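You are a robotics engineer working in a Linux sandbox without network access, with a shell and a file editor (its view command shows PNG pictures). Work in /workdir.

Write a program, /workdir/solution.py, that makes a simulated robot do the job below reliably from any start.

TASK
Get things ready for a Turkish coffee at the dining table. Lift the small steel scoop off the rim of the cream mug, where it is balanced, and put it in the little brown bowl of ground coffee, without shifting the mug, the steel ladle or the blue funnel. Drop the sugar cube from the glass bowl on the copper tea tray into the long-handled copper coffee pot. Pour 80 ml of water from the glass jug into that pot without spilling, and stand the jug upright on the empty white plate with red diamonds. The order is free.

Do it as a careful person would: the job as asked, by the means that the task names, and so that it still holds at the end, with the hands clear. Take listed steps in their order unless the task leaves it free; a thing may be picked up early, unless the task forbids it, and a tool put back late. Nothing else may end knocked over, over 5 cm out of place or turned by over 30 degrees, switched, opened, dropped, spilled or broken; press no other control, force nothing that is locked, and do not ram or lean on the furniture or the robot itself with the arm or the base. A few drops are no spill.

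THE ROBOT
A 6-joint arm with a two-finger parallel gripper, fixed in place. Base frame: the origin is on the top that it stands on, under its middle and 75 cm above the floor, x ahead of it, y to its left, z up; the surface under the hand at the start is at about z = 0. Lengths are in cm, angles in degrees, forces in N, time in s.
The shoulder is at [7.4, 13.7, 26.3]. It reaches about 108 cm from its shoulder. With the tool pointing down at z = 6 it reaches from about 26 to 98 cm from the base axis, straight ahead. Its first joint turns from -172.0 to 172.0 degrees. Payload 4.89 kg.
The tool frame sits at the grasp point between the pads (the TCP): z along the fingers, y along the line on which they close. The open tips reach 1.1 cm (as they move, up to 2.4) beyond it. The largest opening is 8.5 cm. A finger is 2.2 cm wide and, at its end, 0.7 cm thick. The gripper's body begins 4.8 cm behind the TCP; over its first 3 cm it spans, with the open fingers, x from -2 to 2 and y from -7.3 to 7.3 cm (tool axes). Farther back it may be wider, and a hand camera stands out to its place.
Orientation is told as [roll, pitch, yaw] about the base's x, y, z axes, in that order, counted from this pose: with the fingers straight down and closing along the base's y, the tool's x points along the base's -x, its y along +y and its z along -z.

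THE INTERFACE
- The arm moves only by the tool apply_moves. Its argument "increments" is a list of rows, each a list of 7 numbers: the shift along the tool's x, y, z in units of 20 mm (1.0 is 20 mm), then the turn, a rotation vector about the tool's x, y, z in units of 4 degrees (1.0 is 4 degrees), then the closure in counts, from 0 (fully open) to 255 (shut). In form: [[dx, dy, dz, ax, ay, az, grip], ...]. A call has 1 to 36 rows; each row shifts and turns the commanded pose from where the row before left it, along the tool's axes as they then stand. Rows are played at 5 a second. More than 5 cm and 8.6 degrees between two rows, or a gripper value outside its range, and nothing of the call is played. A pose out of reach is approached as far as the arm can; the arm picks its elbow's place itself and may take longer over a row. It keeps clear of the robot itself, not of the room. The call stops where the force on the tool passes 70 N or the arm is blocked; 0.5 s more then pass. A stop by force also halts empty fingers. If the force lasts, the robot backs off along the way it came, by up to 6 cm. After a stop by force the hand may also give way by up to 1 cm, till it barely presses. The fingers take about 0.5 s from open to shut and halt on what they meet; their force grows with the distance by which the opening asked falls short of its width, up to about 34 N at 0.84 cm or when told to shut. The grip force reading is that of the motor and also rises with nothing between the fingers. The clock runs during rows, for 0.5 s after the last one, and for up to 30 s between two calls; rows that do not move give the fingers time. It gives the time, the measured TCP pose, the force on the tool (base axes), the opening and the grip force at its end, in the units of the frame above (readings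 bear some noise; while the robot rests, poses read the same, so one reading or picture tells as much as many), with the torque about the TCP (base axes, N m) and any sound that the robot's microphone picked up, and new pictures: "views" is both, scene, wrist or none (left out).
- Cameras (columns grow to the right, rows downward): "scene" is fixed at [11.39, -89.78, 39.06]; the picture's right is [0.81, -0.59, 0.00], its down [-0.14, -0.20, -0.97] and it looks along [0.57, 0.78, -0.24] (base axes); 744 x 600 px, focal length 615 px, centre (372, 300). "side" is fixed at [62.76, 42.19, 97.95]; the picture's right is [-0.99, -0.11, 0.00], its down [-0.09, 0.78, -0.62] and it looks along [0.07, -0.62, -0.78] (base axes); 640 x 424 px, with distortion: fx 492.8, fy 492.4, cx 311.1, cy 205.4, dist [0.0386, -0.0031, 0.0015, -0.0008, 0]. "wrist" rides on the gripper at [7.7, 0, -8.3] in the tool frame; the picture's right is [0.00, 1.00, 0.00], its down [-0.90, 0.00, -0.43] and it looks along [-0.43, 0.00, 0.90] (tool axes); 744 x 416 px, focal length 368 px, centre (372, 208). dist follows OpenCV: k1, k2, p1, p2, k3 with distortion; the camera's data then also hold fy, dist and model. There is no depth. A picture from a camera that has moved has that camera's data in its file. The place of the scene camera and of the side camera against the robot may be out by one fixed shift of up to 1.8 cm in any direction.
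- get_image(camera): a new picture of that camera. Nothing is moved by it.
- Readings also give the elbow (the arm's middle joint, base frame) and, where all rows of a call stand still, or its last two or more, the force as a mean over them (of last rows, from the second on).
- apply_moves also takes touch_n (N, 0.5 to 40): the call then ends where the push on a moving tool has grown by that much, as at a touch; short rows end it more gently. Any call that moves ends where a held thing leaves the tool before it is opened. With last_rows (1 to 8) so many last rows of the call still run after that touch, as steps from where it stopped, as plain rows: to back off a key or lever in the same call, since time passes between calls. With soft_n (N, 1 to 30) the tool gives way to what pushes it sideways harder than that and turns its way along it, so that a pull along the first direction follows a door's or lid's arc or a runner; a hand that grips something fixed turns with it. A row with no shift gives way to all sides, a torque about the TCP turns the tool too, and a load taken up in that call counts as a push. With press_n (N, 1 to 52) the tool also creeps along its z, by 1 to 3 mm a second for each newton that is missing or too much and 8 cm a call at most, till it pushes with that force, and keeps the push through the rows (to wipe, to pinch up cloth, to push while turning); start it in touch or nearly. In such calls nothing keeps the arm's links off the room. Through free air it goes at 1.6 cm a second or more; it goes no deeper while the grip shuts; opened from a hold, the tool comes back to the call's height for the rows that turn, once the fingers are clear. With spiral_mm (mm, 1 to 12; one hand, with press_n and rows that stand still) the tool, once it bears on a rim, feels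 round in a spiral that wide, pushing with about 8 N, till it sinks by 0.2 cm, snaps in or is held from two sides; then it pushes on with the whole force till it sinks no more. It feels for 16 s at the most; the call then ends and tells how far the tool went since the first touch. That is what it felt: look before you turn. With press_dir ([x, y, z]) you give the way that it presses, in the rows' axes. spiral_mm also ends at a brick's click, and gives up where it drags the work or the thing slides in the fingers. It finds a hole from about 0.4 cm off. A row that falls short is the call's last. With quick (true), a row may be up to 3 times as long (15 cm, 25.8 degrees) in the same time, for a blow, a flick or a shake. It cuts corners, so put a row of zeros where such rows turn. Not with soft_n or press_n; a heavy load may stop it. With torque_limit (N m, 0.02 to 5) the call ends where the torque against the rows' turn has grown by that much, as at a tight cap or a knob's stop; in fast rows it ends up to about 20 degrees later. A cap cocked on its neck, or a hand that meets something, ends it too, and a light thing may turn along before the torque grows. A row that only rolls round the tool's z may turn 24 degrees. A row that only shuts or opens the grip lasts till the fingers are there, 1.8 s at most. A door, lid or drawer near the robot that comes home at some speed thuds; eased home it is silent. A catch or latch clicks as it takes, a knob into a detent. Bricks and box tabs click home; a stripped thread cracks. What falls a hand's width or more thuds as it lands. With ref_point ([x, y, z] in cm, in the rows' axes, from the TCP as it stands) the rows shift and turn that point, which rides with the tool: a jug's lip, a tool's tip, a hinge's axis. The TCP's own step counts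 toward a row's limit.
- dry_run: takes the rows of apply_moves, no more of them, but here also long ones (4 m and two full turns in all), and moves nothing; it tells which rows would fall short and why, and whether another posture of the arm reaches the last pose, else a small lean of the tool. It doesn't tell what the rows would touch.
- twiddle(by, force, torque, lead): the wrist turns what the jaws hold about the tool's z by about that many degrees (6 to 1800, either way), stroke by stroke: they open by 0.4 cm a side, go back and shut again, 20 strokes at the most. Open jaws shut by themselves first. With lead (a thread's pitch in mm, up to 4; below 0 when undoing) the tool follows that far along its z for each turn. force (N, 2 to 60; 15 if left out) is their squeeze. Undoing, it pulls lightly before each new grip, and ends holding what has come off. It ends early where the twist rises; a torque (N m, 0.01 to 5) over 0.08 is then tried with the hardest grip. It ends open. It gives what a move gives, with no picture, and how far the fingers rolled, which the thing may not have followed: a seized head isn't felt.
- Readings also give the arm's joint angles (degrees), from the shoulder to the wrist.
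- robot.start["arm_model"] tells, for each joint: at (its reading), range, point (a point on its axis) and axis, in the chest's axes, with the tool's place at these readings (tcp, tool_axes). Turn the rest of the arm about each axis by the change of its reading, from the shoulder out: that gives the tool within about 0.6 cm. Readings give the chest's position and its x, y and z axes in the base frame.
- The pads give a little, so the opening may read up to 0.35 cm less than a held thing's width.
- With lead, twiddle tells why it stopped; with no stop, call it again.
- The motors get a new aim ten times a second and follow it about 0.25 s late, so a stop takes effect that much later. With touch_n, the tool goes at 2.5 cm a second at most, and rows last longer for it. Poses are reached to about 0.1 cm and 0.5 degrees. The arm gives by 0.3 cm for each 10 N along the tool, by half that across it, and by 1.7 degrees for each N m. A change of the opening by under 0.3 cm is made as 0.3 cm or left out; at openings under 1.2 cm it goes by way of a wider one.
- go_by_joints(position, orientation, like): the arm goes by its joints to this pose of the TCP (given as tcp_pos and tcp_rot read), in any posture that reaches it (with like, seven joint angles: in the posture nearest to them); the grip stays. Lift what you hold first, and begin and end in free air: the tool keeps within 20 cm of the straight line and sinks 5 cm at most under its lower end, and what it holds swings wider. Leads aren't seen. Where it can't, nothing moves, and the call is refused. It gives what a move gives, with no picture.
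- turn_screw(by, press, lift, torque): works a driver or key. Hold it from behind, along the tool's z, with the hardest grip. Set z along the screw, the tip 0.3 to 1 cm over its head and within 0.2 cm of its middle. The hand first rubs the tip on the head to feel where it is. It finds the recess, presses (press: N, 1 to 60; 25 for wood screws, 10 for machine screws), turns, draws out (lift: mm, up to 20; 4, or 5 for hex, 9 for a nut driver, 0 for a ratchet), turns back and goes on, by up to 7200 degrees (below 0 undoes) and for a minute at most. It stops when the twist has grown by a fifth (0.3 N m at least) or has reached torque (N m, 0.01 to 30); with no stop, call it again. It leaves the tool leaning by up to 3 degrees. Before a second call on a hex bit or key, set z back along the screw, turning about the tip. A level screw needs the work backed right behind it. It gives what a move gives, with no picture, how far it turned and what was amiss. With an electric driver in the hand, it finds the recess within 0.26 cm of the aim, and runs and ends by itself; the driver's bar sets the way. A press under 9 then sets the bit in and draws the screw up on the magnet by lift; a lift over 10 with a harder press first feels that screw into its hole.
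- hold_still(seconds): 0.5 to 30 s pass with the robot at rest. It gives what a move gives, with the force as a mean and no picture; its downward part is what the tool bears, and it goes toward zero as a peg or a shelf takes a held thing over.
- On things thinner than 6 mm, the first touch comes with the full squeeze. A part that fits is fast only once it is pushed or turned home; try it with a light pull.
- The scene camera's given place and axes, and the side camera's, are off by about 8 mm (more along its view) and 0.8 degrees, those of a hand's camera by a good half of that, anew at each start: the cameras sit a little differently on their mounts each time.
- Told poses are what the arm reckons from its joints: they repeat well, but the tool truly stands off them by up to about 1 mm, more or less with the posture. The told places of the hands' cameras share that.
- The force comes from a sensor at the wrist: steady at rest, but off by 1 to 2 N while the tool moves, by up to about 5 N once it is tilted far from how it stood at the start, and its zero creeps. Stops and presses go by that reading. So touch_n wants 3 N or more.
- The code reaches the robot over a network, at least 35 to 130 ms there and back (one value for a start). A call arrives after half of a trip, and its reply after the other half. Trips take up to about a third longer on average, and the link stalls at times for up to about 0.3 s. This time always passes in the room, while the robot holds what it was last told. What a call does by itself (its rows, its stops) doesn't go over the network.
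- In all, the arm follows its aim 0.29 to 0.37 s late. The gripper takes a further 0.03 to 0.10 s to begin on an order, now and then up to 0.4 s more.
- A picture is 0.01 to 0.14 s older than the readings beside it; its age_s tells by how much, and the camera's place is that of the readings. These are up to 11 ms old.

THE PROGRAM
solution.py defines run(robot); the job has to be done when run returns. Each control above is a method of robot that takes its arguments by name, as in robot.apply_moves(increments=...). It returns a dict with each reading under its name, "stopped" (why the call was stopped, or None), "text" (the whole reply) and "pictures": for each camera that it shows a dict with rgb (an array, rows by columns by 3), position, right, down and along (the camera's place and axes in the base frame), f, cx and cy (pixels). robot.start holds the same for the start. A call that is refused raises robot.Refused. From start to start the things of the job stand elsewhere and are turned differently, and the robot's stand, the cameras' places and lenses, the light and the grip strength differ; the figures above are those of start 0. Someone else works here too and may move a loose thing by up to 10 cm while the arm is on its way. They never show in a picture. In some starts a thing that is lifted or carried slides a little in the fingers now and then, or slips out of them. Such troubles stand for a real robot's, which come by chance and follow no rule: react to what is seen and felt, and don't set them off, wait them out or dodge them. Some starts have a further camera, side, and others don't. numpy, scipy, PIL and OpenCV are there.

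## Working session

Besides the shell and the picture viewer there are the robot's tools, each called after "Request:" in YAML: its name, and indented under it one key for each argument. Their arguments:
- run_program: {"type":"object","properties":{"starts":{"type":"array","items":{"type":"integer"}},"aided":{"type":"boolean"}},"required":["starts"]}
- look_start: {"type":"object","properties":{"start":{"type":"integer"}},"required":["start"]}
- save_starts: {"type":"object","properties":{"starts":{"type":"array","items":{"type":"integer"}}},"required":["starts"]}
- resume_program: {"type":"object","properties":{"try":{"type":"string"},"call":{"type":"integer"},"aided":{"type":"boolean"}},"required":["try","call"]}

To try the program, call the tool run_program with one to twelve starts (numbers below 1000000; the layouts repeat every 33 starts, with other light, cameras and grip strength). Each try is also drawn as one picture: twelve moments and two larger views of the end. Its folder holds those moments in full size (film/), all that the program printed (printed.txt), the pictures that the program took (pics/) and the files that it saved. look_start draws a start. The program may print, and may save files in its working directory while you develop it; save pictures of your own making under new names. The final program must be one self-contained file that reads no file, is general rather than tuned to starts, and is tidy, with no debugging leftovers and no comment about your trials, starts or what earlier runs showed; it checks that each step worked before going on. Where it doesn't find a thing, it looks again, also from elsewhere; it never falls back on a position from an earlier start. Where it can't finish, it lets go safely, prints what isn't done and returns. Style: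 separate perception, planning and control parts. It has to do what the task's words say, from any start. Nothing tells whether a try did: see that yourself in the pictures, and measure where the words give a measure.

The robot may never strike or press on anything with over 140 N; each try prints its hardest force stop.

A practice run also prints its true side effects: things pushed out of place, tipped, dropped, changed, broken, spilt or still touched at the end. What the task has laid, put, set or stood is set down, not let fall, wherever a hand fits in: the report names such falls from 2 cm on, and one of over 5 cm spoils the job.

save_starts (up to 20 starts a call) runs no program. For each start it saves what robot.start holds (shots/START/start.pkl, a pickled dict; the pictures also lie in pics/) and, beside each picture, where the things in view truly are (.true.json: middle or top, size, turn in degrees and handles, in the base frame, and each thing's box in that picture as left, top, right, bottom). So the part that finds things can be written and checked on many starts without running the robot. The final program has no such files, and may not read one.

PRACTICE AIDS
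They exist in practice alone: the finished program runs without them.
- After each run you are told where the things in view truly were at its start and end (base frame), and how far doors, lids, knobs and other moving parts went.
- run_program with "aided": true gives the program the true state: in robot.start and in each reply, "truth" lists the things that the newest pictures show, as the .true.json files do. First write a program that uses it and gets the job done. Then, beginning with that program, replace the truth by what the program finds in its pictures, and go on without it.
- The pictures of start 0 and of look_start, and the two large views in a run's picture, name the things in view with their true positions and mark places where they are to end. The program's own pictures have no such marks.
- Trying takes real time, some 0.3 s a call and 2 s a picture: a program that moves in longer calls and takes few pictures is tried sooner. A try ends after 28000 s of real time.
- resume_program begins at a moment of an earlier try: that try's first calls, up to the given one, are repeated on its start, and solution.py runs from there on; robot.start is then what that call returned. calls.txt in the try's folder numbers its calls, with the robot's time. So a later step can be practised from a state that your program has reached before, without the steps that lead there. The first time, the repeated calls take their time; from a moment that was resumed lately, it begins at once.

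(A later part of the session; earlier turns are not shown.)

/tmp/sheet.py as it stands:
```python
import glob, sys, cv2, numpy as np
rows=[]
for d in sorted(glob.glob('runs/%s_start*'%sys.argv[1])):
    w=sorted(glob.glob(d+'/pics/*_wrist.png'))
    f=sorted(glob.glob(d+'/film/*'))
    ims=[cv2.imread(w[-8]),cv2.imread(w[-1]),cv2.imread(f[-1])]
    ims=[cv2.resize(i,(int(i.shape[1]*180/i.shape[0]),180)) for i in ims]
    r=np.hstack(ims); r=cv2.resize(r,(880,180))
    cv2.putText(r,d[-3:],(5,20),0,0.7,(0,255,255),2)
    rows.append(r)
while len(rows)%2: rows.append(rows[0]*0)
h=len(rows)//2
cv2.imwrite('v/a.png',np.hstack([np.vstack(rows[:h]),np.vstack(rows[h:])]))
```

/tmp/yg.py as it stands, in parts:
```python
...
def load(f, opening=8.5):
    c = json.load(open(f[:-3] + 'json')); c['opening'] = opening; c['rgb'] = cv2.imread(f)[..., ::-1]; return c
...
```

Request:
run_program:
  starts: [600,603,604,609,611,613,615,617,619,621,623,626]

```text
start 600: the program ran to its end; ended at 406 s after 195 calls; force stops 0; side effects: none; picture: runs/035_start600/film.png
truly, at the start (base frame, cm): ladle middle [111.0, -27.0, 4.8], turned 90.0 degrees; funnel middle [122.0, -26.0, 6.7], turned 90.0 degrees; mug middle [101.0, -27.8, 5.2], turned -90.0 degrees; coffee scoop middle [101.0, -24.3, 9.9], turned 90.0 degrees; ground coffee bowl middle [79.6, -28.8, 1.5], turned -98.0 degrees; sugar cube middle [46.1, -39.4, 1.5], turned 4.0 degrees; copper coffee pot middle [71.5, -43.0, 5.3], turned 180.0 degrees; glass jug middle [78.5, 0.0, 8.5], turned -54.0 degrees; meze plate middle [57.0, -0.9, 1.3], turned -72.0 degrees; coffee mill crank middle [23.5, -31.0, 19.3], turned to -0.0 degrees (shut 0.0, open 360.0); tea glass middle [41.0, -26.0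, 5.6], turned 0.0 degrees; tea glass middle [53.0, -26.0, 5.6], turned 0.0 degrees; hand coffee mill middle [23.5, -25.0, 8.5], turned 180.0 degrees; tea saucer middle [41.0, -26.0, 1.5], turned 0.0 degrees; coffee cup middle [23.5, -23.5, 3.8], turned 90.0 degrees; tea saucer middle [53.0, -26.0, 1.5], turned 0.0 degrees
truly, at the end (base frame, cm): ladle middle [111.0, -27.0, 4.8], turned 90.0 degrees; funnel middle [122.0, -26.0, 6.7], turned 90.0 degrees; mug middle [101.0, -27.8, 5.2], turned -90.0 degrees; coffee scoop middle [77.7, -26.1, 2.5], turned 116.0 degrees; ground coffee bowl middle [79.6, -28.8, 1.5], turned -99.0 degrees; sugar cube middle [76.7, -43.1, 1.0], turned -10.0 degrees; copper coffee pot middle [71.5, -43.0, 5.3], turned 180.0 degrees; glass jug middle [58.5, -3.2, 9.5], turned -54.0 degrees; meze plate middle [57.0, -0.9, 1.3], turned -72.0 degrees; tea glass middle [53.0, -26.0, 5.6], turned 0.0 degrees; tea saucer middle [53.0, -26.0, 1.5], turned 0.0 degrees; tea spoon middle [55.5, -36.1, 0.6], turned 90.0 degrees; tea tray middle [47.0, -32.0, 1.0], turned 0.0 degrees; sugar bowl middle [47.0, -38.7, 2.0], turned -1.0 degrees; tea glass middle [41.0, -26.0, 5.6], turned 0.0 degrees; round baking tray middle [112.0, -27.0, 1.8], turned 0.0 degrees
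truly, parts that move: coffee mill crank turns from 0 (shut) to 360 (open) degrees: -0 at the start, -0 to -0 on the way, -0 at the end
Trouble: the load has slipped in the fingers or out of them
Trouble: the jug has slid too far in the fingers to pour from it
All done, with 82 ml in the pot.

start 603: the program ran to its end; ended at 304 s after 136 calls; force stops 0; side effects: none; picture: runs/035_start603/film.png
truly, at the start (base frame, cm): ladle middle [111.0, -27.0, 4.8], turned 90.0 degrees; funnel middle [122.0, -26.0, 6.7], turned 90.0 degrees; mug middle [101.0, -27.8, 5.2], turned -90.0 degrees; coffee scoop middle [101.0, -24.3, 9.9], turned 90.0 degrees; ground coffee bowl middle [85.8, -15.5, 1.5], turned 25.0 degrees; sugar cube middle [46.1, -39.4, 1.5], turned 4.0 degrees; copper coffee pot middle [71.5, -43.0, 5.3], turned 180.0 degrees; glass jug middle [69.8, -23.0, 8.5], turned -79.0 degrees; meze plate middle [64.7, 5.6, 1.3], turned 176.0 degrees
truly, at the end (base frame, cm): ladle middle [111.0, -27.0, 4.8], turned 90.0 degrees; funnel middle [122.0, -26.0, 6.7], turned 90.0 degrees; mug middle [101.0, -27.8, 5.2], turned -90.0 degrees; coffee scoop middle [83.8, -12.7, 2.5], turned 117.0 degrees; ground coffee bowl middle [85.8, -15.5, 1.5], turned 25.0 degrees; sugar cube middle [76.7, -43.4, 1.0], turned 8.0 degrees; copper coffee pot middle [71.5, -43.0, 5.3], turned -180.0 degrees; glass jug middle [66.1, 3.8, 9.6], turned -54.0 degrees; meze plate middle [64.7, 5.6, 1.3], turned 176.0 degrees; tea glass middle [53.0, -26.0, 5.6], turned 0.0 degrees; tea saucer middle [53.0, -26.0, 1.5], turned 0.0 degrees; round baking tray middle [112.0, -27.0, 1.8], turned 0.0 degrees; tea spoon middle [55.5, -36.1, 0.6], turned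 90.0 degrees; tea tray middle [47.0, -32.0, 1.0], turned 0.0 degrees
truly, parts that move: coffee mill crank turns from 0 (shut) to 360 (open) degrees: -0 at the start, -0 to -0 on the way, -0 at the end
All done, with 78 ml in the pot.

start 604: the program ran to its end; ended at 301 s after 131 calls; force stops 0; side effects: none; picture: runs/035_start604/film.png
truly, at the start (base frame, cm): ladle middle [111.0, -27.0, 4.8], turned 90.0 degrees; funnel middle [122.0, -26.0, 6.7], turned 90.0 degrees; mug middle [101.0, -27.8, 5.2], turned -90.0 degrees; coffee scoop middle [101.0, -24.3, 9.9], turned 90.0 degrees; ground coffee bowl middle [76.1, -19.1, 1.5], turned -50.0 degrees; sugar cube middle [46.1, -39.4, 1.5], turned 4.0 degrees; copper coffee pot middle [71.5, -43.0, 5.3], turned 180.0 degrees; glass jug middle [75.2, 5.0, 8.5], turned -156.0 degrees; meze plate middle [49.5, -4.1, 1.3], turned -163.0 degrees; coffee mill crank middle [23.5, -31.0, 19.3], turned to -0.0 degrees (shut 0.0, open 360.0); nutcracker lever middle [20.1, -65.0, 16.9], turned to -0.0 degrees (shut 0.0, open 60.0); sugar bowl middle [47.0, -38.5, 2.0], turned 0.0 degrees; tea spoon middle [38.5, -36.1, 0.6], turned 90.0 degrees; tea glass middle [41.0, -26.0, 5.6], turned 0.0 degrees; hand coffee mill middle [23.5, -25.0, 8.5], turned 180.0 degrees; walnut middle [50.0, -60.2, 2.6], turned -180.0 degrees
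truly, at the end (base frame, cm): ladle middle [111.0, -27.0, 4.8], turned 90.0 degrees; funnel middle [122.0, -26.0, 6.7], turned 90.0 degrees; mug middle [101.0, -27.8, 5.2], turned -90.0 degrees; coffee scoop middle [74.1, -16.2, 2.5], turned 116.0 degrees; ground coffee bowl middle [76.1, -19.1, 1.5], turned -50.0 degrees; sugar cube middle [77.2, -43.0, 1.0], turned -1.0 degrees; copper coffee pot middle [71.5, -43.0, 5.3], turned -180.0 degrees; glass jug middle [50.3, -6.5, 9.5], turned -70.0 degrees; meze plate middle [49.5, -4.1, 1.3], turned -163.0 degrees; tea glass middle [53.0, -26.0, 5.6], turned 0.0 degrees; tea saucer middle [53.0, -26.0, 1.5], turned 0.0 degrees; tea spoon middle [55.5, -36.1, 0.6], turned 90.0 degrees; tea tray middle [47.0, -32.0, 1.0], turned 0.0 degrees; tea glass middle [41.0, -26.0, 5.6], turned 0.0 degrees; tea saucer middle [41.0, -26.0, 1.5], turned 0.0 degrees; sugar bowl middle [46.9, -38.7, 2.0], turned 0.0 degrees
truly, parts that move: coffee mill crank turns from 0 (shut) to 360 (open) degrees: -0 at the start, -0 to -0 on the way, -0 at the end; nutcracker lever turns from 0 (shut) to 60 (open) degrees: -0 at the start, -0 to -0 on the way, -0 at the end
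All done, with 77 ml in the pot.

start 609: the program ran to its end; ended at 300 s after 133 calls; force stops 0; side effects: none; picture: runs/035_start609/film.png
truly, at the start (base frame, cm): ladle middle [111.0, -27.0, 4.8], turned 90.0 degrees; funnel middle [122.0, -26.0, 6.7], turned 90.0 degrees; mug middle [101.0, -27.8, 5.2], turned -90.0 degrees; coffee scoop middle [101.0, -24.3, 9.9], turned 90.0 degrees; ground coffee bowl middle [73.3, -28.8, 1.5], turned -109.0 degrees; sugar cube middle [46.1, -39.4, 1.5], turned 4.0 degrees; copper coffee pot middle [71.5, -43.0, 5.3], turned 180.0 degrees; glass jug middle [76.5, -0.4, 8.5], turned 17.0 degrees; meze plate middle [48.4, -5.0, 1.3], turned -158.0 degrees; tea glass middle [41.0, -26.0, 5.6], turned 0.0 degrees; tea glass middle [53.0, -26.0, 5.6], turned 0.0 degrees; coffee mill crank middle [23.5, -31.0, 19.3], turned to -0.0 degrees (shut 0.0, open 360.0); tea saucer middle [41.0, -26.0, 1.5], turned 0.0 degrees; tea saucer middle [53.0, -26.0, 1.5], turned 0.0 degrees; hand coffee mill middle [23.5, -25.0, 8.5], turned 180.0 degrees; coffee cup middle [23.5, -23.5, 3.8], turned 90.0 degrees
truly, at the end (base frame, cm): ladle middle [111.0, -27.0, 4.8], turned 90.0 degrees; funnel middle [122.0, -26.0, 6.7], turned 90.0 degrees; mug middle [101.0, -27.8, 5.2], turned -90.0 degrees; coffee scoop middle [72.2, -25.5, 2.5], turned 102.0 degrees; ground coffee bowl middle [73.3, -28.8, 1.5], turned -109.0 degrees; sugar cube middle [76.4, -43.4, 1.0], turned -1.0 degrees; copper coffee pot middle [71.5, -43.0, 5.3], turned -180.0 degrees; glass jug middle [49.9, -6.9, 9.5], turned -54.0 degrees; meze plate middle [48.4, -5.0, 1.3], turned -158.0 degrees; tea glass middle [53.0, -26.0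, 5.6], turned 0.0 degrees; tea saucer middle [53.0, -26.0, 1.5], turned 0.0 degrees; tea spoon middle [55.5, -36.1, 0.6], turned 90.0 degrees; tea tray middle [47.0, -32.0, 1.0], turned 0.0 degrees; sugar bowl middle [47.0, -38.7, 2.0], turned -2.0 degrees; tea glass middle [41.0, -26.0, 5.6], turned 0.0 degrees; tea saucer middle [41.0, -26.0, 1.5], turned 0.0 degrees
truly, parts that move: coffee mill crank turns from 0 (shut) to 360 (open) degrees: -0 at the start, -0 to -0 on the way, -0 at the end
All done, with 80 ml in the pot.

start 611: the program ran to its end; ended at 309 s after 134 calls; force stops 0; side effects: none; picture: runs/035_start611/film.png
truly, at the start (base frame, cm): ladle middle [111.0, -27.0, 4.8], turned 90.0 degrees; funnel middle [122.0, -26.0, 6.7], turned 90.0 degrees; mug middle [101.0, -27.8, 5.2], turned -90.0 degrees; coffee scoop middle [101.0, -24.3, 9.9], turned 90.0 degrees; ground coffee bowl middle [76.8, -26.8, 1.5], turned -87.0 degrees; sugar cube middle [46.1, -39.4, 1.5], turned 4.0 degrees; copper coffee pot middle [71.5, -43.0, 5.3], turned 180.0 degrees; glass jug middle [87.5, 1.3, 8.5], turned -173.0 degrees; meze plate middle [51.2, 2.6, 1.3], turned 175.0 degrees; coffee mill crank middle [23.5, -31.0, 19.3], turned to -0.0 degrees (shut 0.0, open 360.0); tea glass middle [53.0, -26.0, 5.6], turned 0.0 degrees; tea glass middle [41.0, -26.0, 5.6], turned 0.0 degrees; tea saucer middle [53.0, -26.0, 1.5], turned 0.0 degrees; tea saucer middle [41.0, -26.0, 1.5], turned 0.0 degrees; tea tray middle [47.0, -32.0, 1.0], turned 0.0 degrees; sugar bowl middle [47.0, -38.5, 2.0], turned 0.0 degrees
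truly, at the end (base frame, cm): ladle middle [111.0, -27.0, 4.8], turned 90.0 degrees; funnel middle [122.0, -26.0, 6.7], turned 90.0 degrees; mug middle [101.0, -27.8, 5.2], turned -90.0 degrees; coffee scoop middle [74.9, -23.9, 2.5], turned 118.0 degrees; ground coffee bowl middle [76.8, -26.8, 1.5], turned -87.0 degrees; sugar cube middle [76.6, -43.4, 1.0], turned 0.0 degrees; copper coffee pot middle [71.5, -43.0, 5.3], turned -180.0 degrees; glass jug middle [52.6, 0.7, 9.5], turned -55.0 degrees; meze plate middle [51.2, 2.6, 1.3], turned 175.0 degrees; tea glass middle [53.0, -26.0, 5.6], turned 0.0 degrees; tea saucer middle [53.0, -26.0, 1.5], turned 0.0 degrees; tea spoon middle [55.5, -36.1, 0.6], turned 90.0 degrees; tea tray middle [47.0, -32.0, 1.0], turned 0.0 degrees; sugar bowl middle [46.9, -38.7, 2.0], turned 0.0 degrees; tea glass middle [41.0, -26.0, 5.6], turned 0.0 degrees; tea saucer middle [41.0, -26.0, 1.5], turned 0.0 degrees
truly, parts that move: coffee mill crank turns from 0 (shut) to 360 (open) degrees: -0 at the start, -0 to -0 on the way, -0 at the end
All done, with 81 ml in the pot.

start 613: the program ran to its end; ended at 297 s after 133 calls; force stops 0; side effects: none; picture: runs/035_start613/film.png
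truly, at the start (base frame, cm): ladle middle [111.0, -27.0, 4.8], turned 90.0 degrees; funnel middle [122.0, -26.0, 6.7], turned 90.0 degrees; mug middle [101.0, -27.8, 5.2], turned -90.0 degrees; coffee scoop middle [101.0, -24.3, 9.9], turned 90.0 degrees; ground coffee bowl middle [76.8, -22.0, 1.5], turned 70.0 degrees; sugar cube middle [46.1, -39.4, 1.5], turned 4.0 degrees; copper coffee pot middle [71.5, -43.0, 5.3], turned 180.0 degrees; glass jug middle [74.8, 8.3, 8.5], turned 174.0 degrees; meze plate middle [38.4, -4.4, 1.3], turned -54.0 degrees; coffee mill crank middle [23.5, -31.0, 19.3], turned to -0.0 degrees (shut 0.0, open 360.0); tea glass middle [41.0, -26.0, 5.6], turned 0.0 degrees; tea glass middle [53.0, -26.0, 5.6], turned 0.0 degrees; tea saucer middle [41.0, -26.0, 1.5], turned 0.0 degrees; tea saucer middle [53.0, -26.0, 1.5], turned 0.0 degrees; hand coffee mill middle [23.5, -25.0, 8.5], turned 180.0 degrees; coffee cup middle [23.5, -23.5, 3.8], turned 90.0 degrees
truly, at the end (base frame, cm): ladle middle [111.0, -27.0, 4.8], turned 90.0 degrees; funnel middle [122.0, -26.0, 6.7], turned 90.0 degrees; mug middle [101.0, -27.8, 5.2], turned -90.0 degrees; coffee scoop middle [74.9, -19.3, 2.5], turned 117.0 degrees; ground coffee bowl middle [76.8, -22.0, 1.5], turned 70.0 degrees; sugar cube middle [76.8, -43.0, 1.0], turned -6.0 degrees; copper coffee pot middle [71.5, -43.0, 5.3], turned 180.0 degrees; glass jug middle [39.9, -6.5, 9.5], turned -54.0 degrees; meze plate middle [38.4, -4.4, 1.3], turned -54.0 degrees; tea glass middle [53.0, -26.0, 5.6], turned 0.0 degrees; tea saucer middle [53.0, -26.0, 1.5], turned 0.0 degrees; tea spoon middle [55.5, -36.1, 0.6], turned 90.0 degrees; tea tray middle [47.0, -32.0, 1.0],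 turned 0.0 degrees; tea glass middle [41.0, -26.0, 5.6], turned 0.0 degrees; sugar bowl middle [47.0, -38.7, 2.0], turned -2.0 degrees; tea saucer middle [41.0, -26.0, 1.5], turned 0.0 degrees
truly, parts that move: coffee mill crank turns from 0 (shut) to 360 (open) degrees: -0 at the start, -0 to -0 on the way, -0 at the end
All done, with 82 ml in the pot.

start 615: the program ran to its end; ended at 310 s after 134 calls; force stops 0; side effects: none; picture: runs/035_start615/film.png
truly, at the start (base frame, cm): ladle middle [111.0, -27.0, 4.8], turned 90.0 degrees; funnel middle [122.0, -26.0, 6.7], turned 90.0 degrees; mug middle [101.0, -27.8, 5.2], turned -90.0 degrees; coffee scoop middle [101.0, -24.3, 9.9], turned 90.0 degrees; ground coffee bowl middle [67.4, -24.2, 1.5], turned -178.0 degrees; sugar cube middle [46.1, -39.4, 1.5], turned 4.0 degrees; copper coffee pot middle [71.5, -43.0, 5.3], turned 180.0 degrees; glass jug middle [81.4, -0.3, 8.5], turned -3.0 degrees; meze plate middle [53.5, 3.9, 1.3], turned 117.0 degrees
truly, at the end (base frame, cm): ladle middle [111.0, -27.0, 4.8], turned 90.0 degrees; funnel middle [122.0, -26.0, 6.7], turned 90.0 degrees; mug middle [101.0, -27.8, 5.2], turned -90.0 degrees; coffee scoop middle [66.9, -27.5, 2.5], turned -107.0 degrees; ground coffee bowl middle [67.4, -24.2, 1.5], turned -178.0 degrees; sugar cube middle [76.3, -43.1, 1.0], turned -1.0 degrees; copper coffee pot middle [71.5, -43.0, 5.3], turned 180.0 degrees; glass jug middle [55.0, 1.9, 9.5], turned -54.0 degrees; meze plate middle [53.5, 3.9, 1.3], turned 117.0 degrees; tea glass middle [53.0, -26.0, 5.6], turned 0.0 degrees; tea saucer middle [53.0, -26.0, 1.5], turned 0.0 degrees; tea spoon middle [55.5, -36.1, 0.6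], turned 90.0 degrees; tea tray middle [47.0, -32.0, 1.0], turned 0.0 degrees; sugar bowl middle [47.0, -38.7, 2.0], turned -2.0 degrees; tea glass middle [41.0, -26.0, 5.6], turned 0.0 degrees; tea saucer middle [41.0, -26.0, 1.5], turned 0.0 degrees
truly, parts that move: coffee mill crank turns from 0 (shut) to 360 (open) degrees: -0 at the start, -0 to -0 on the way, -0 at the end
All done, with 78 ml in the pot.

start 617: the program ran to its end; ended at 319 s after 134 calls; force stops 0; side effects: none; picture: runs/035_start617/film.png
truly, at the start (base frame, cm): ladle middle [22.6, -31.1, 4.8], turned -45.0 degrees; funnel middle [15.6, -39.6, 6.7], turned -45.0 degrees; mug middle [33.0, -24.2, 5.2], turned 131.0 degrees; coffee scoop middle [35.3, -26.8, 9.9], turned -50.0 degrees; ground coffee bowl middle [60.0, -32.1, 1.5], turned 69.0 degrees; sugar cube middle [59.7, 23.6, 1.5], turned -131.0 degrees; copper coffee pot middle [39.3, 8.2, 5.3], turned 45.0 degrees; glass jug middle [67.6, -15.0, 8.5], turned 5.0 degrees; meze plate middle [90.5, -2.5, 1.3], turned 97.0 degrees; round baking tray middle [21.9, -31.8, 1.8], turned -135.0 degrees
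truly, at the end (base frame, cm): ladle middle [22.6, -31.1, 4.8], turned -45.0 degrees; funnel middle [15.6, -39.6, 6.7], turned -45.0 degrees; mug middle [33.0, -24.2, 5.2], turned 131.0 degrees; coffee scoop middle [63.1, -32.1, 2.5], turned 0.0 degrees; ground coffee bowl middle [60.0, -32.1, 1.5], turned 69.0 degrees; sugar cube middle [35.8, 4.4, 1.0], turned 166.0 degrees; copper coffee pot middle [39.3, 8.2, 5.3], turned 45.0 degrees; glass jug middle [90.6, 0.0, 9.5], turned 84.0 degrees; meze plate middle [90.5, -2.5, 1.3], turned 97.0 degrees; tea glass middle [64.3, 9.2, 5.6], turned -135.0 degrees; tea saucer middle [64.3, 9.2, 1.5], turned -135.0 degrees; round baking tray middle [21.9, -31.8, 1.8], turned -135.0 degrees
truly, parts that move: coffee mill crank turns from 0 (shut) to 360 (open) degrees: -0 at the start, -0 to -0 on the way, -0 at the end
All done, with 78 ml in the pot.

start 619: the program ran to its end; ended at 498 s after 261 calls; force stops 0; side effects: none; picture: runs/035_start619/film.png
truly, at the start (base frame, cm): ladle middle [111.0, -27.0, 4.8], turned 90.0 degrees; funnel middle [122.0, -26.0, 6.7], turned 90.0 degrees; mug middle [101.0, -27.8, 5.2], turned -90.0 degrees; coffee scoop middle [101.0, -24.3, 9.9], turned 90.0 degrees; ground coffee bowl middle [73.2, -25.5, 1.5], turned -57.0 degrees; sugar cube middle [46.1, -39.4, 1.5], turned 4.0 degrees; copper coffee pot middle [71.5, -43.0, 5.3], turned 180.0 degrees; glass jug middle [82.2, 4.9, 8.5], turned 98.0 degrees; meze plate middle [58.3, 2.4, 1.3], turned -107.0 degrees; coffee mill crank middle [23.5, -31.0, 19.3], turned to -0.0 degrees (shut 0.0, open 360.0); nutcracker lever middle [20.1, -65.0, 16.9], turned to -0.0 degrees (shut 0.0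, open 60.0); hand coffee mill middle [23.5, -25.0, 8.5], turned 180.0 degrees; tea glass middle [41.0, -26.0, 5.6], turned 0.0 degrees; tea spoon middle [38.5, -36.1, 0.6], turned 90.0 degrees; sugar bowl middle [47.0, -38.5, 2.0], turned 0.0 degrees; lever nutcracker middle [25.7, -65.0, 3.6], turned 0.0 degrees
truly, at the end (base frame, cm): ladle middle [111.0, -27.0, 4.8], turned 90.0 degrees; funnel middle [122.0, -26.0, 6.7], turned 90.0 degrees; mug middle [101.0, -27.8, 5.2], turned -90.0 degrees; coffee scoop middle [72.1, -22.1, 2.5], turned 101.0 degrees; ground coffee bowl middle [73.2, -25.5, 1.5], turned -57.0 degrees; sugar cube middle [76.5, -43.0, 1.0], turned -1.0 degrees; copper coffee pot middle [71.5, -43.0, 5.3], turned -180.0 degrees; glass jug middle [59.6, 0.5, 9.5], turned -55.0 degrees; meze plate middle [58.3, 2.4, 1.3], turned -107.0 degrees; tea glass middle [53.0, -26.0, 5.6], turned 0.0 degrees; tea saucer middle [53.0, -26.0, 1.5], turned 0.0 degrees; tea spoon middle [55.5, -36.1, 0.6], turned 90.0 degrees; tea tray middle [47.0, -32.0, 1.0], turned 0.0 degrees; tea glass middle [41.0, -26.0, 5.6], turned 0.0 degrees; sugar bowl middle [47.0, -38.7, 2.0], turned -1.0 degrees; tea saucer middle [41.0, -26.0, 1.5], turned 0.0 degrees
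truly, parts that move: coffee mill crank turns from 0 (shut) to 360 (open) degrees: -0 at the start, -0 to -0 on the way, -0 at the end; nutcracker lever turns from 0 (shut) to 60 (open) degrees: -0 at the start, -0 to -0 on the way, -0 at the end
Trouble: the load has slipped in the fingers or out of them
Trouble: the load has slipped in the fingers or out of them
Trouble: the load has slipped in the fingers or out of them
Trouble: the jug has slid too far in the fingers to pour from it
All done, with 80 ml in the pot.

start 621: the program ran to its end; ended at 293 s after 132 calls; force stops 0; side effects: none; picture: runs/035_start621/film.png
truly, at the start (base frame, cm): ladle middle [22.6, -31.1, 4.8], turned -45.0 degrees; funnel middle [15.6, -39.6, 6.7], turned -45.0 degrees; mug middle [29.1, -23.5, 5.2], turned 135.0 degrees; coffee scoop middle [31.6, -25.9, 9.9], turned -45.0 degrees; ground coffee bowl middle [54.5, -18.4, 1.5], turned -69.0 degrees; sugar cube middle [59.7, 23.6, 1.5], turned -131.0 degrees; copper coffee pot middle [39.3, 8.2, 5.3], turned 45.0 degrees; glass jug middle [74.0, -30.0, 8.5], turned -130.0 degrees; meze plate middle [98.2, 0.8, 1.3], turned -10.0 degrees; round baking tray middle [21.9, -31.8, 1.8], turned -135.0 degrees
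truly, at the end (base frame, cm): ladle middle [22.6, -31.1, 4.8], turned -45.0 degrees; funnel middle [15.6, -39.6, 6.7], turned -45.0 degrees; mug middle [29.1, -23.5, 5.2], turned 135.0 degrees; coffee scoop middle [57.8, -17.5, 2.5], turned 15.0 degrees; ground coffee bowl middle [54.5, -18.4, 1.5], turned -69.0 degrees; sugar cube middle [35.7, 4.8, 1.0], turned 166.0 degrees; copper coffee pot middle [39.3, 8.2, 5.3], turned 45.0 degrees; glass jug middle [96.9, -1.5, 9.5], turned -126.0 degrees; meze plate middle [98.2, 0.8, 1.3], turned -10.0 degrees; tea glass middle [64.3, 9.2, 5.6], turned -135.0 degrees; tea saucer middle [64.3, 9.2, 1.5], turned -135.0 degrees; tea spoon middle [55.4, 14.6, 0.6], turned -45.0 degrees; tea tray middle [64.3, 17.7, 1.0], turned -135.0 degrees; tea glass middle [72.8, 17.7, 5.6], turned -135.0 degrees; tea saucer middle [72.8, 17.7, 1.5], turned -135.0 degrees; sugar bowl middle [59.9, 22.6, 2.0], turned -134.0 degrees
truly, parts that move: coffee mill crank turns from 0 (shut) to 360 (open) degrees: -0 at the start, -0 to -0 on the way, -0 at the end
All done, with 77 ml in the pot.

start 623: the program ran to its end; ended at 347 s after 144 calls; force stops 0; side effects: none; picture: runs/035_start623/film.png
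truly, at the start (base frame, cm): ladle middle [29.7, -24.0, 4.8], turned -45.0 degrees; funnel middle [22.6, -32.5, 6.7], turned -45.0 degrees; mug middle [35.2, -15.0, 5.2], turned -48.0 degrees; coffee scoop middle [32.9, -12.4, 9.9], turned 132.0 degrees; ground coffee bowl middle [45.8, -4.0, 1.5], turned 8.0 degrees; sugar cube middle [66.8, 30.6, 1.5], turned -131.0 degrees; copper coffee pot middle [46.3, 15.2, 5.3], turned 45.0 degrees; glass jug middle [63.2, -14.2, 8.5], turned -135.0 degrees; meze plate middle [102.3, 13.5, 1.3], turned 63.0 degrees; round baking tray middle [29.0, -24.7, 1.8], turned -135.0 degrees
truly, at the end (base frame, cm): ladle middle [29.7, -24.0, 4.8], turned -45.0 degrees; funnel middle [22.6, -32.5, 6.7], turned -45.0 degrees; mug middle [35.2, -15.0, 5.2], turned -48.0 degrees; coffee scoop middle [48.7, -5.7, 2.5], turned -32.0 degrees; ground coffee bowl middle [45.8, -4.0, 1.5], turned 8.0 degrees; sugar cube middle [42.4, 11.7, 1.0], turned 160.0 degrees; copper coffee pot middle [46.3, 15.2, 5.3], turned 45.0 degrees; glass jug middle [99.5, 13.2, 9.5], turned -172.0 degrees; meze plate middle [102.3, 13.5, 1.3], turned 63.0 degrees; round baking tray middle [29.0, -24.7, 1.8], turned -135.0 degrees; tea glass middle [71.4, 16.3, 5.6], turned -135.0 degrees; tea spoon middle [62.5, 21.7, 0.6], turned -45.0 degrees; tea saucer middle [71.4, 16.3, 1.5], turned -135.0 degrees
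truly, parts that move: coffee mill crank turns from 0 (shut) to 360 (open) degrees: -0 at the start, -0 to -0 on the way, -0 at the end
All done, with 82 ml in the pot.

start 626: the program ran to its end; ended at 328 s after 141 calls; force stops 0; side effects: none; picture: runs/035_start626/film.png
truly, at the start (base frame, cm): ladle middle [111.0, -27.0, 4.8], turned 90.0 degrees; funnel middle [122.0, -26.0, 6.7], turned 90.0 degrees; mug middle [101.0, -27.8, 5.2], turned -90.0 degrees; coffee scoop middle [101.0, -24.3, 9.9], turned 90.0 degrees; ground coffee bowl middle [86.5, -30.4, 1.5], turned -105.0 degrees; sugar cube middle [46.1, -39.4, 1.5], turned 4.0 degrees; copper coffee pot middle [71.5, -43.0, 5.3], turned 180.0 degrees; glass jug middle [69.5, -17.8, 8.5], turned 80.0 degrees; meze plate middle [57.0, 4.6, 1.3], turned -19.0 degrees
truly, at the end (base frame, cm): ladle middle [111.0, -27.0, 4.8], turned 90.0 degrees; funnel middle [122.0, -26.0, 6.7], turned 90.0 degrees; mug middle [101.0, -27.8, 5.2], turned -90.0 degrees; coffee scoop middle [84.6, -27.7, 2.5], turned 116.0 degrees; ground coffee bowl middle [86.5, -30.4, 1.5], turned -105.0 degrees; sugar cube middle [77.4, -43.0, 1.0], turned -11.0 degrees; copper coffee pot middle [71.5, -43.0, 5.3], turned -180.0 degrees; glass jug middle [58.8, 2.7, 9.6], turned -54.0 degrees; meze plate middle [57.0, 4.6, 1.3], turned -19.0 degrees; round baking tray middle [112.0, -27.0, 1.8], turned 0.0 degrees; tea glass middle [53.0, -26.0, 5.6], turned 0.0 degrees; tea spoon middle [55.5, -36.1, 0.6], turned 90.0 degrees; tea saucer middle [53.0, -26.0, 1.5], turned 0.0 degrees; tea tray middle [47.0, -32.0, 1.0], turned 0.0 degrees; sugar bowl middle [46.9, -38.6, 2.0], turned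 1.0 degrees
truly, parts that move: coffee mill crank turns from 0 (shut) to 360 (open) degrees: -0 at the start, -0 to -0 on the way, -0 at the end
All done, with 79 ml in the pot.
```

```bash
cd /workdir && python3 /tmp/sheet.py 035 && cmp solution.py runs/035_start600/solution.py && echo same && python3 - <<'E'
import cv2, numpy as np, glob, json
ims=[]
for s in (600,619):
    d=f'runs/035_start{s}/'
    W=sorted(glob.glob(d+'pics/*_wrist.png'))
    print(s,[(w[-13:-10],[round(x) for x in json.load(open(w[:-3]+'json'))['position']]) for w in W[14:-14]])
    for w in W[17:(32 if s==600 else 47)]:
        i=cv2.resize(cv2.imread(w),(372,208)); cv2.putText(i,f'{s} {w[-13:-10]}',(5,18),0,0.6,(0,255,255),2); ims.append(i)
cv2.imwrite('v/b.png',np.vstack([np.hstack(ims[i:i+5]) for i in range(0,45,5)]))
E
```

```text
same
600 [('038', [77, 2, 39]), ('040', [77, 12, 39]), ('043', [77, -8, 39]), ('047', [81, 10, 29]), ('054', [81, 10, 29]), ('058', [83, 10, 33]), ('081', [77, 2, 39]), ('083', [77, 12, 39]), ('085', [77, -8, 39]), ('088', [81, 10, 29]), ('095', [58, -48, 34]), ('099', [72, -37, 24]), ('104', [58, -49, 35]), ('105', [58, -49, 35]), ('109', [82, 10, 31]), ('122', [77, 2, 39]), ('124', [77, 13, 39]), ('126', [77, -7, 39]), ('129', [81, 10, 29]), ('136', [58, -49, 34]), ('139', [72, -38, 23]), ('144', [58, -49, 34]), ('147', [62, 7, 30]), ('161', [57, -1, 39]), ('163', [77, -43, 31]), ('165', [82, -35, 31])]
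619 [('037', [82, 2, 39]), ('039', [82, 13, 39]), ('042', [83, -8, 39]), ('045', [75, -2, 29]), ('051', [75, -2, 29]), ('055', [74, -2, 35]), ('069', [83, 2, 39]), ('071', [80, 14, 39]), ('074', [81, -6, 39]), ('076', [73, -1, 29]), ('082', [72, -1, 29]), ('086', [71, -1, 33]), ('110', [80, 4, 39]), ('113', [80, 13, 39]), ('115', [81, -7, 39]), ('117', [73, -1, 29]), ('123', [73, -1, 29]), ('126', [72, -1, 33]), ('148', [80, 3, 39]), ('151', [80, 13, 39]), ('153', [81, -7, 39]), ('155', [73, -1, 29]), ('162', [58, -48, 34]), ('166', [71, -37, 25]), ('171', [58, -48, 35]), ('174', [71, -38, 24]), ('177', [76, -31, 36]), ('180', [72, -1, 31]), ('191', [80, 3, 39]), ('193', [79, 13, 39]), ('195', [80, -7, 39]), ('197', [72, -1, 29]), ('205', [58, -48, 34]), ('208', [71, -38, 24]), ('213', [58, -49, 35]), ('215', [63, 10, 31]), ('231', [58, 2, 39]), ('233', [77, -43, 31]), ('235', [82, -34, 31])]
```

View /workdir/v/a.png

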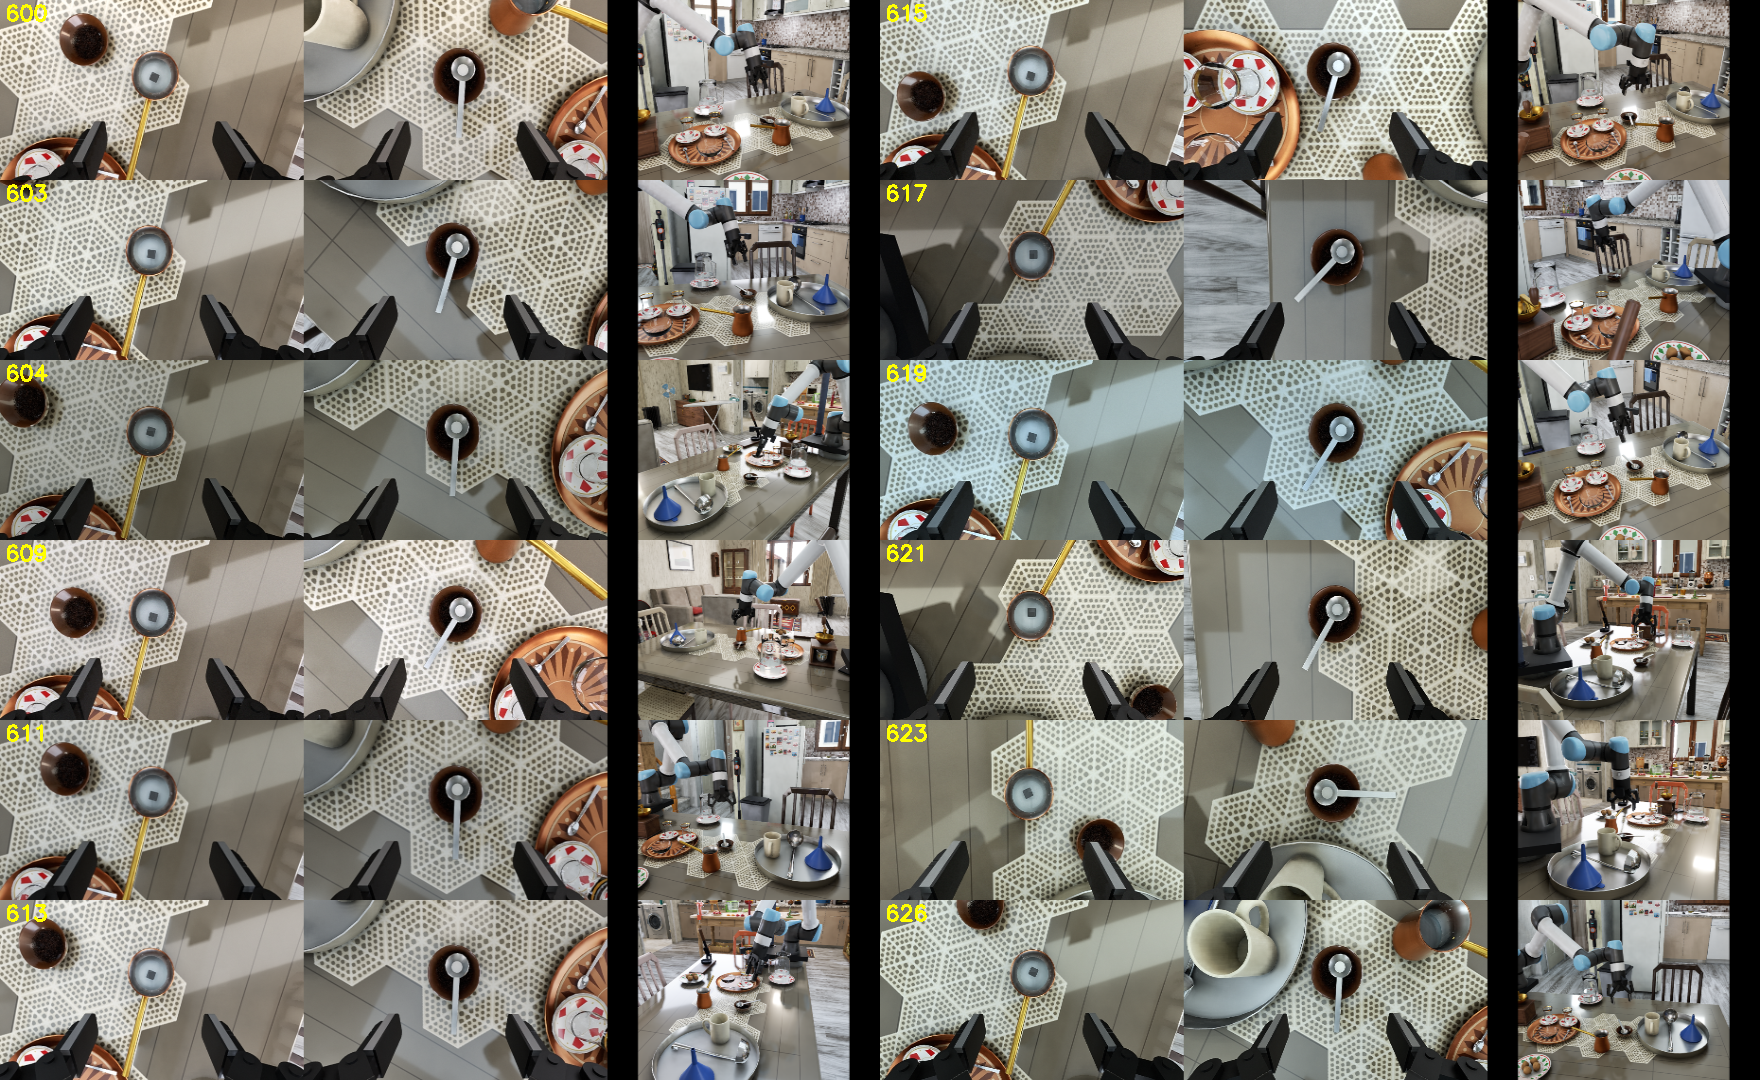

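View /workdir/v/b.png

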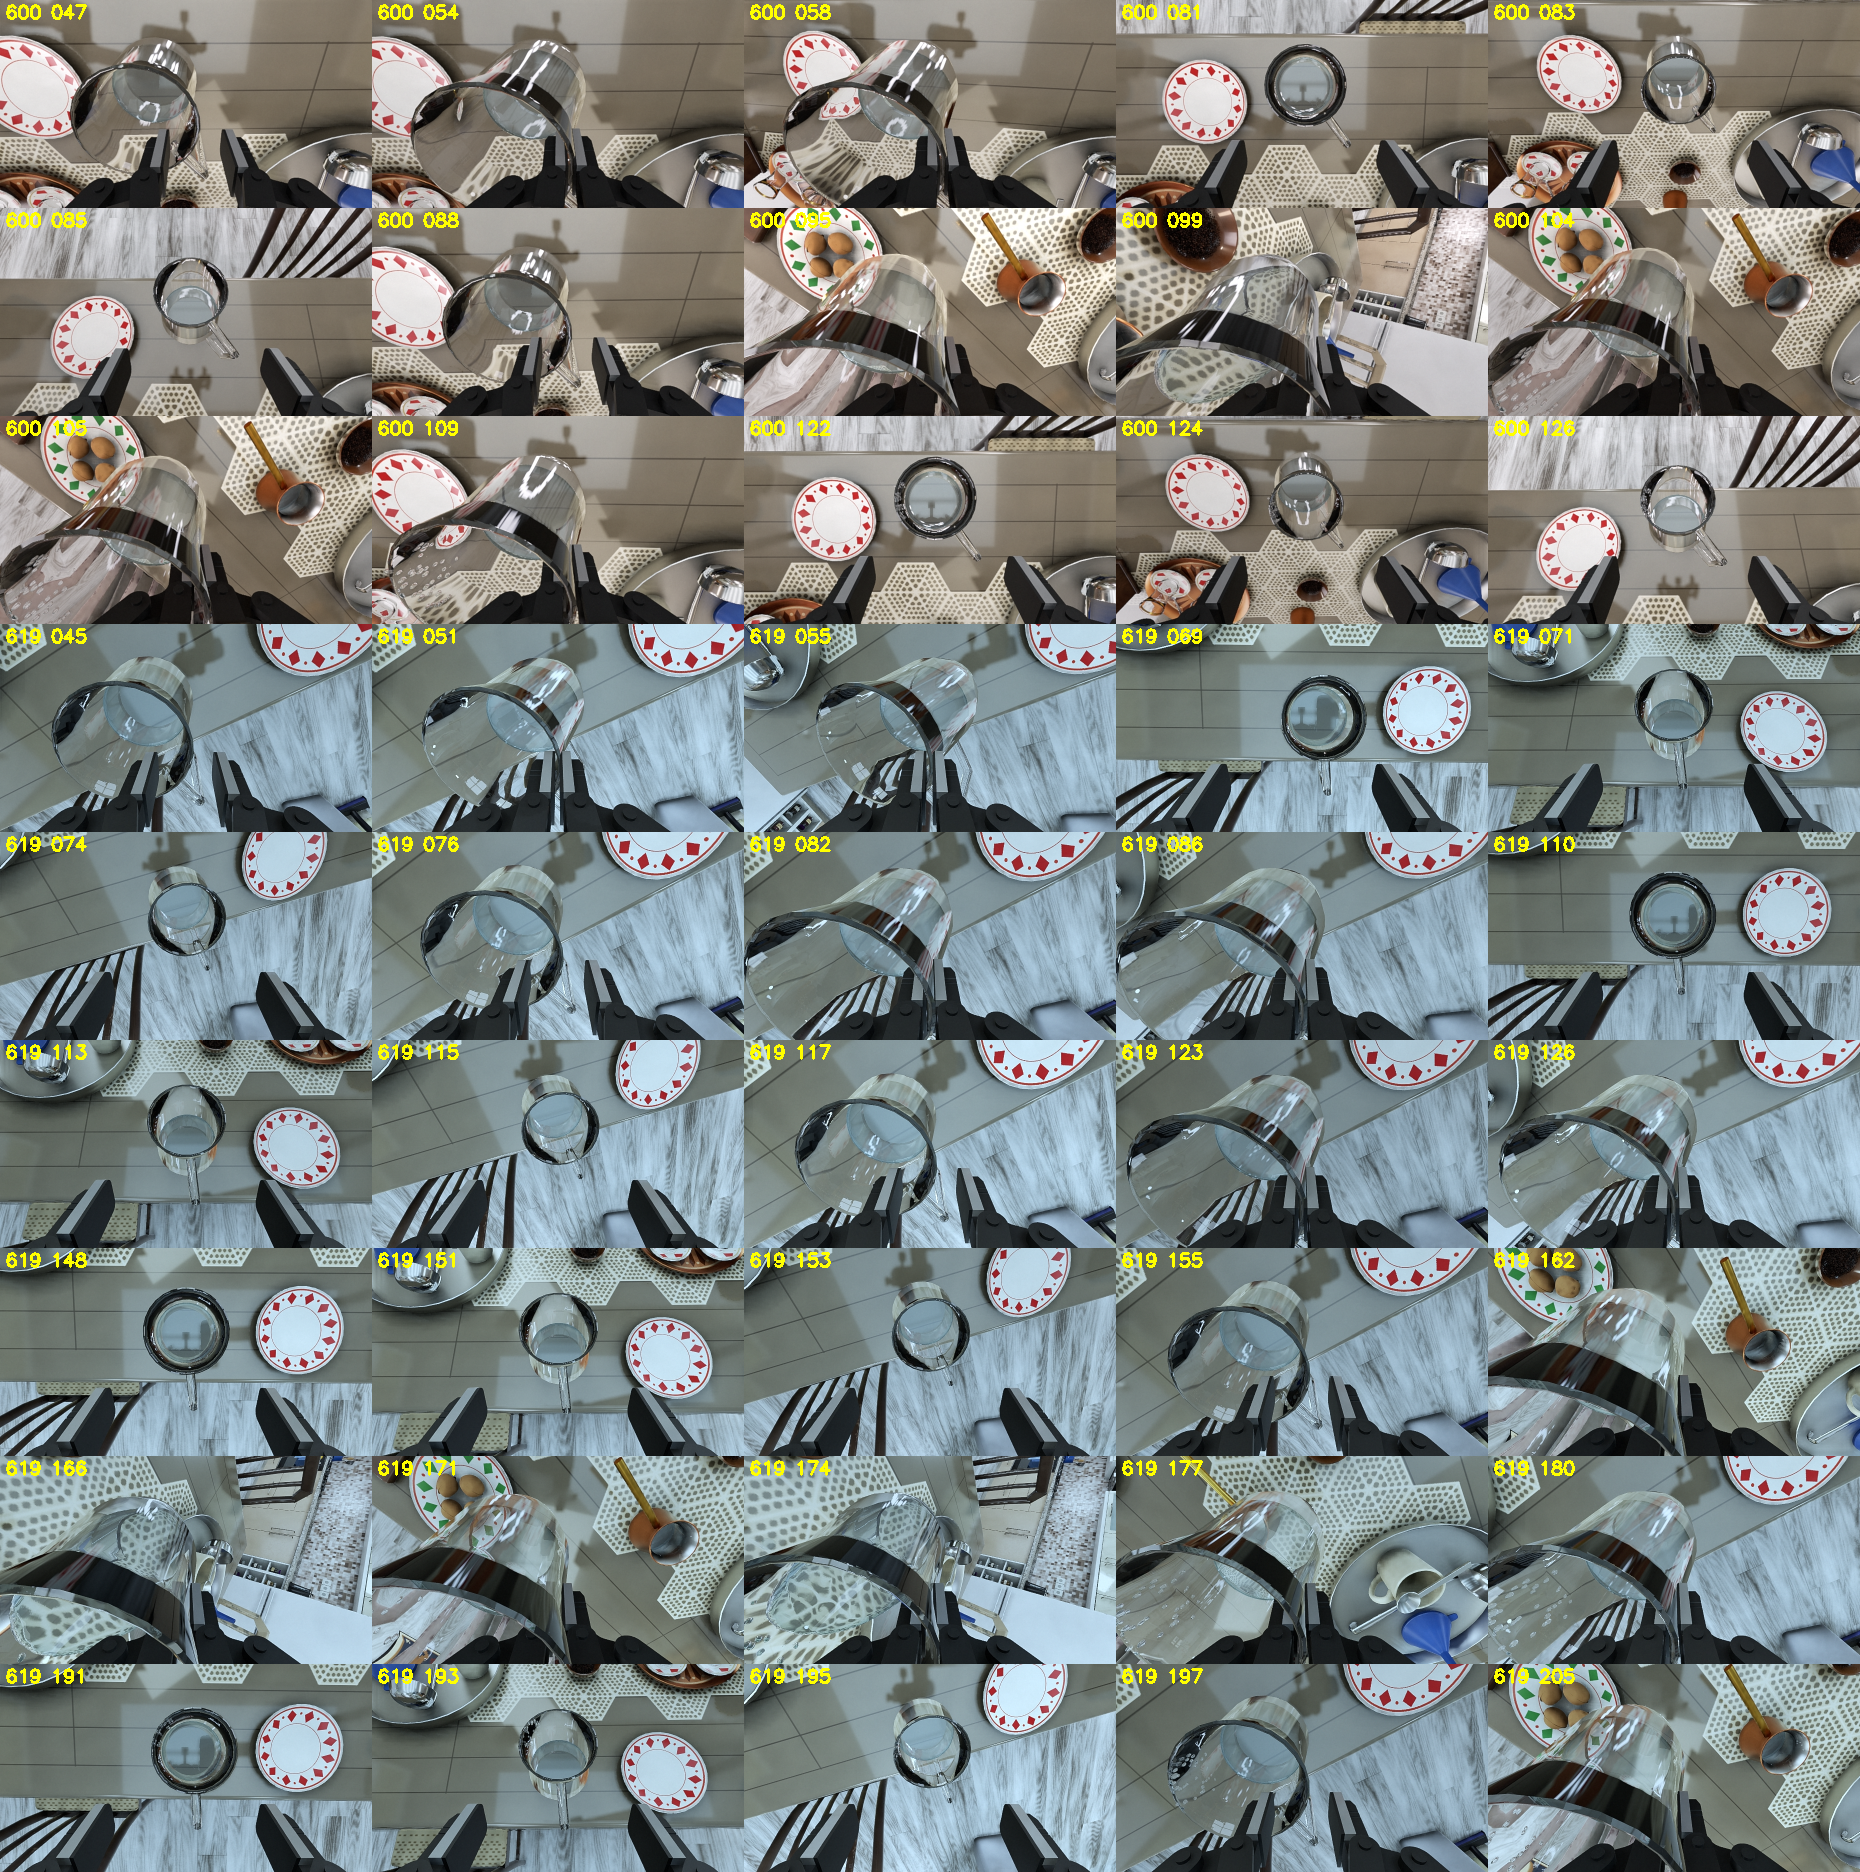

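```bash
cd /workdir && cmp solution.py dev/final_v5.py && echo unchanged; grep -nE "open\(|pickle|truth|imwrite|imread|TODO|debug|\btrial|\bstart [0-9]" solution.py; grep -n "^import\|^from\|print(" solution.py; grep -c . solution.py; grep -l Trouble runs/0{25,29,30,33,34}_start*/printed.txt | wc -l
```

```text
unchanged
434:        trials = np.vstack([best[:1], random.multivariate_normal(best.mean(0), scatter, 500)])
435:        axes = guess.R @ Rotation.from_euler("xyz", trials[:, 3:], degrees=True).as_matrix()
436:        scores = outline_scores(views, outline, guess.world(trials[:, :3]), axes, blur)
437:        best = trials[np.argsort(-scores)[:30]]
440:    return float(scores[k]), Pose(guess.world(trials[k, :3]), axes[k])
6:from contextlib import suppress
7:from copy import copy
8:from dataclasses import dataclass
9:from itertools import product
11:import cv2
12:import numpy as np
13:from scipy.integrate import cumulative_trapezoid
14:from scipy.ndimage import gaussian_filter1d
15:from scipy.optimize import brentq, least_squares
16:from scipy.spatial.transform import Rotation
1329:        print("Not done: " + "; ".join(undone) if undone else f"All done, with {self.water:.0f} ml in the pot.")
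1338:                print(f"Trouble: {last}")
1301
15
```

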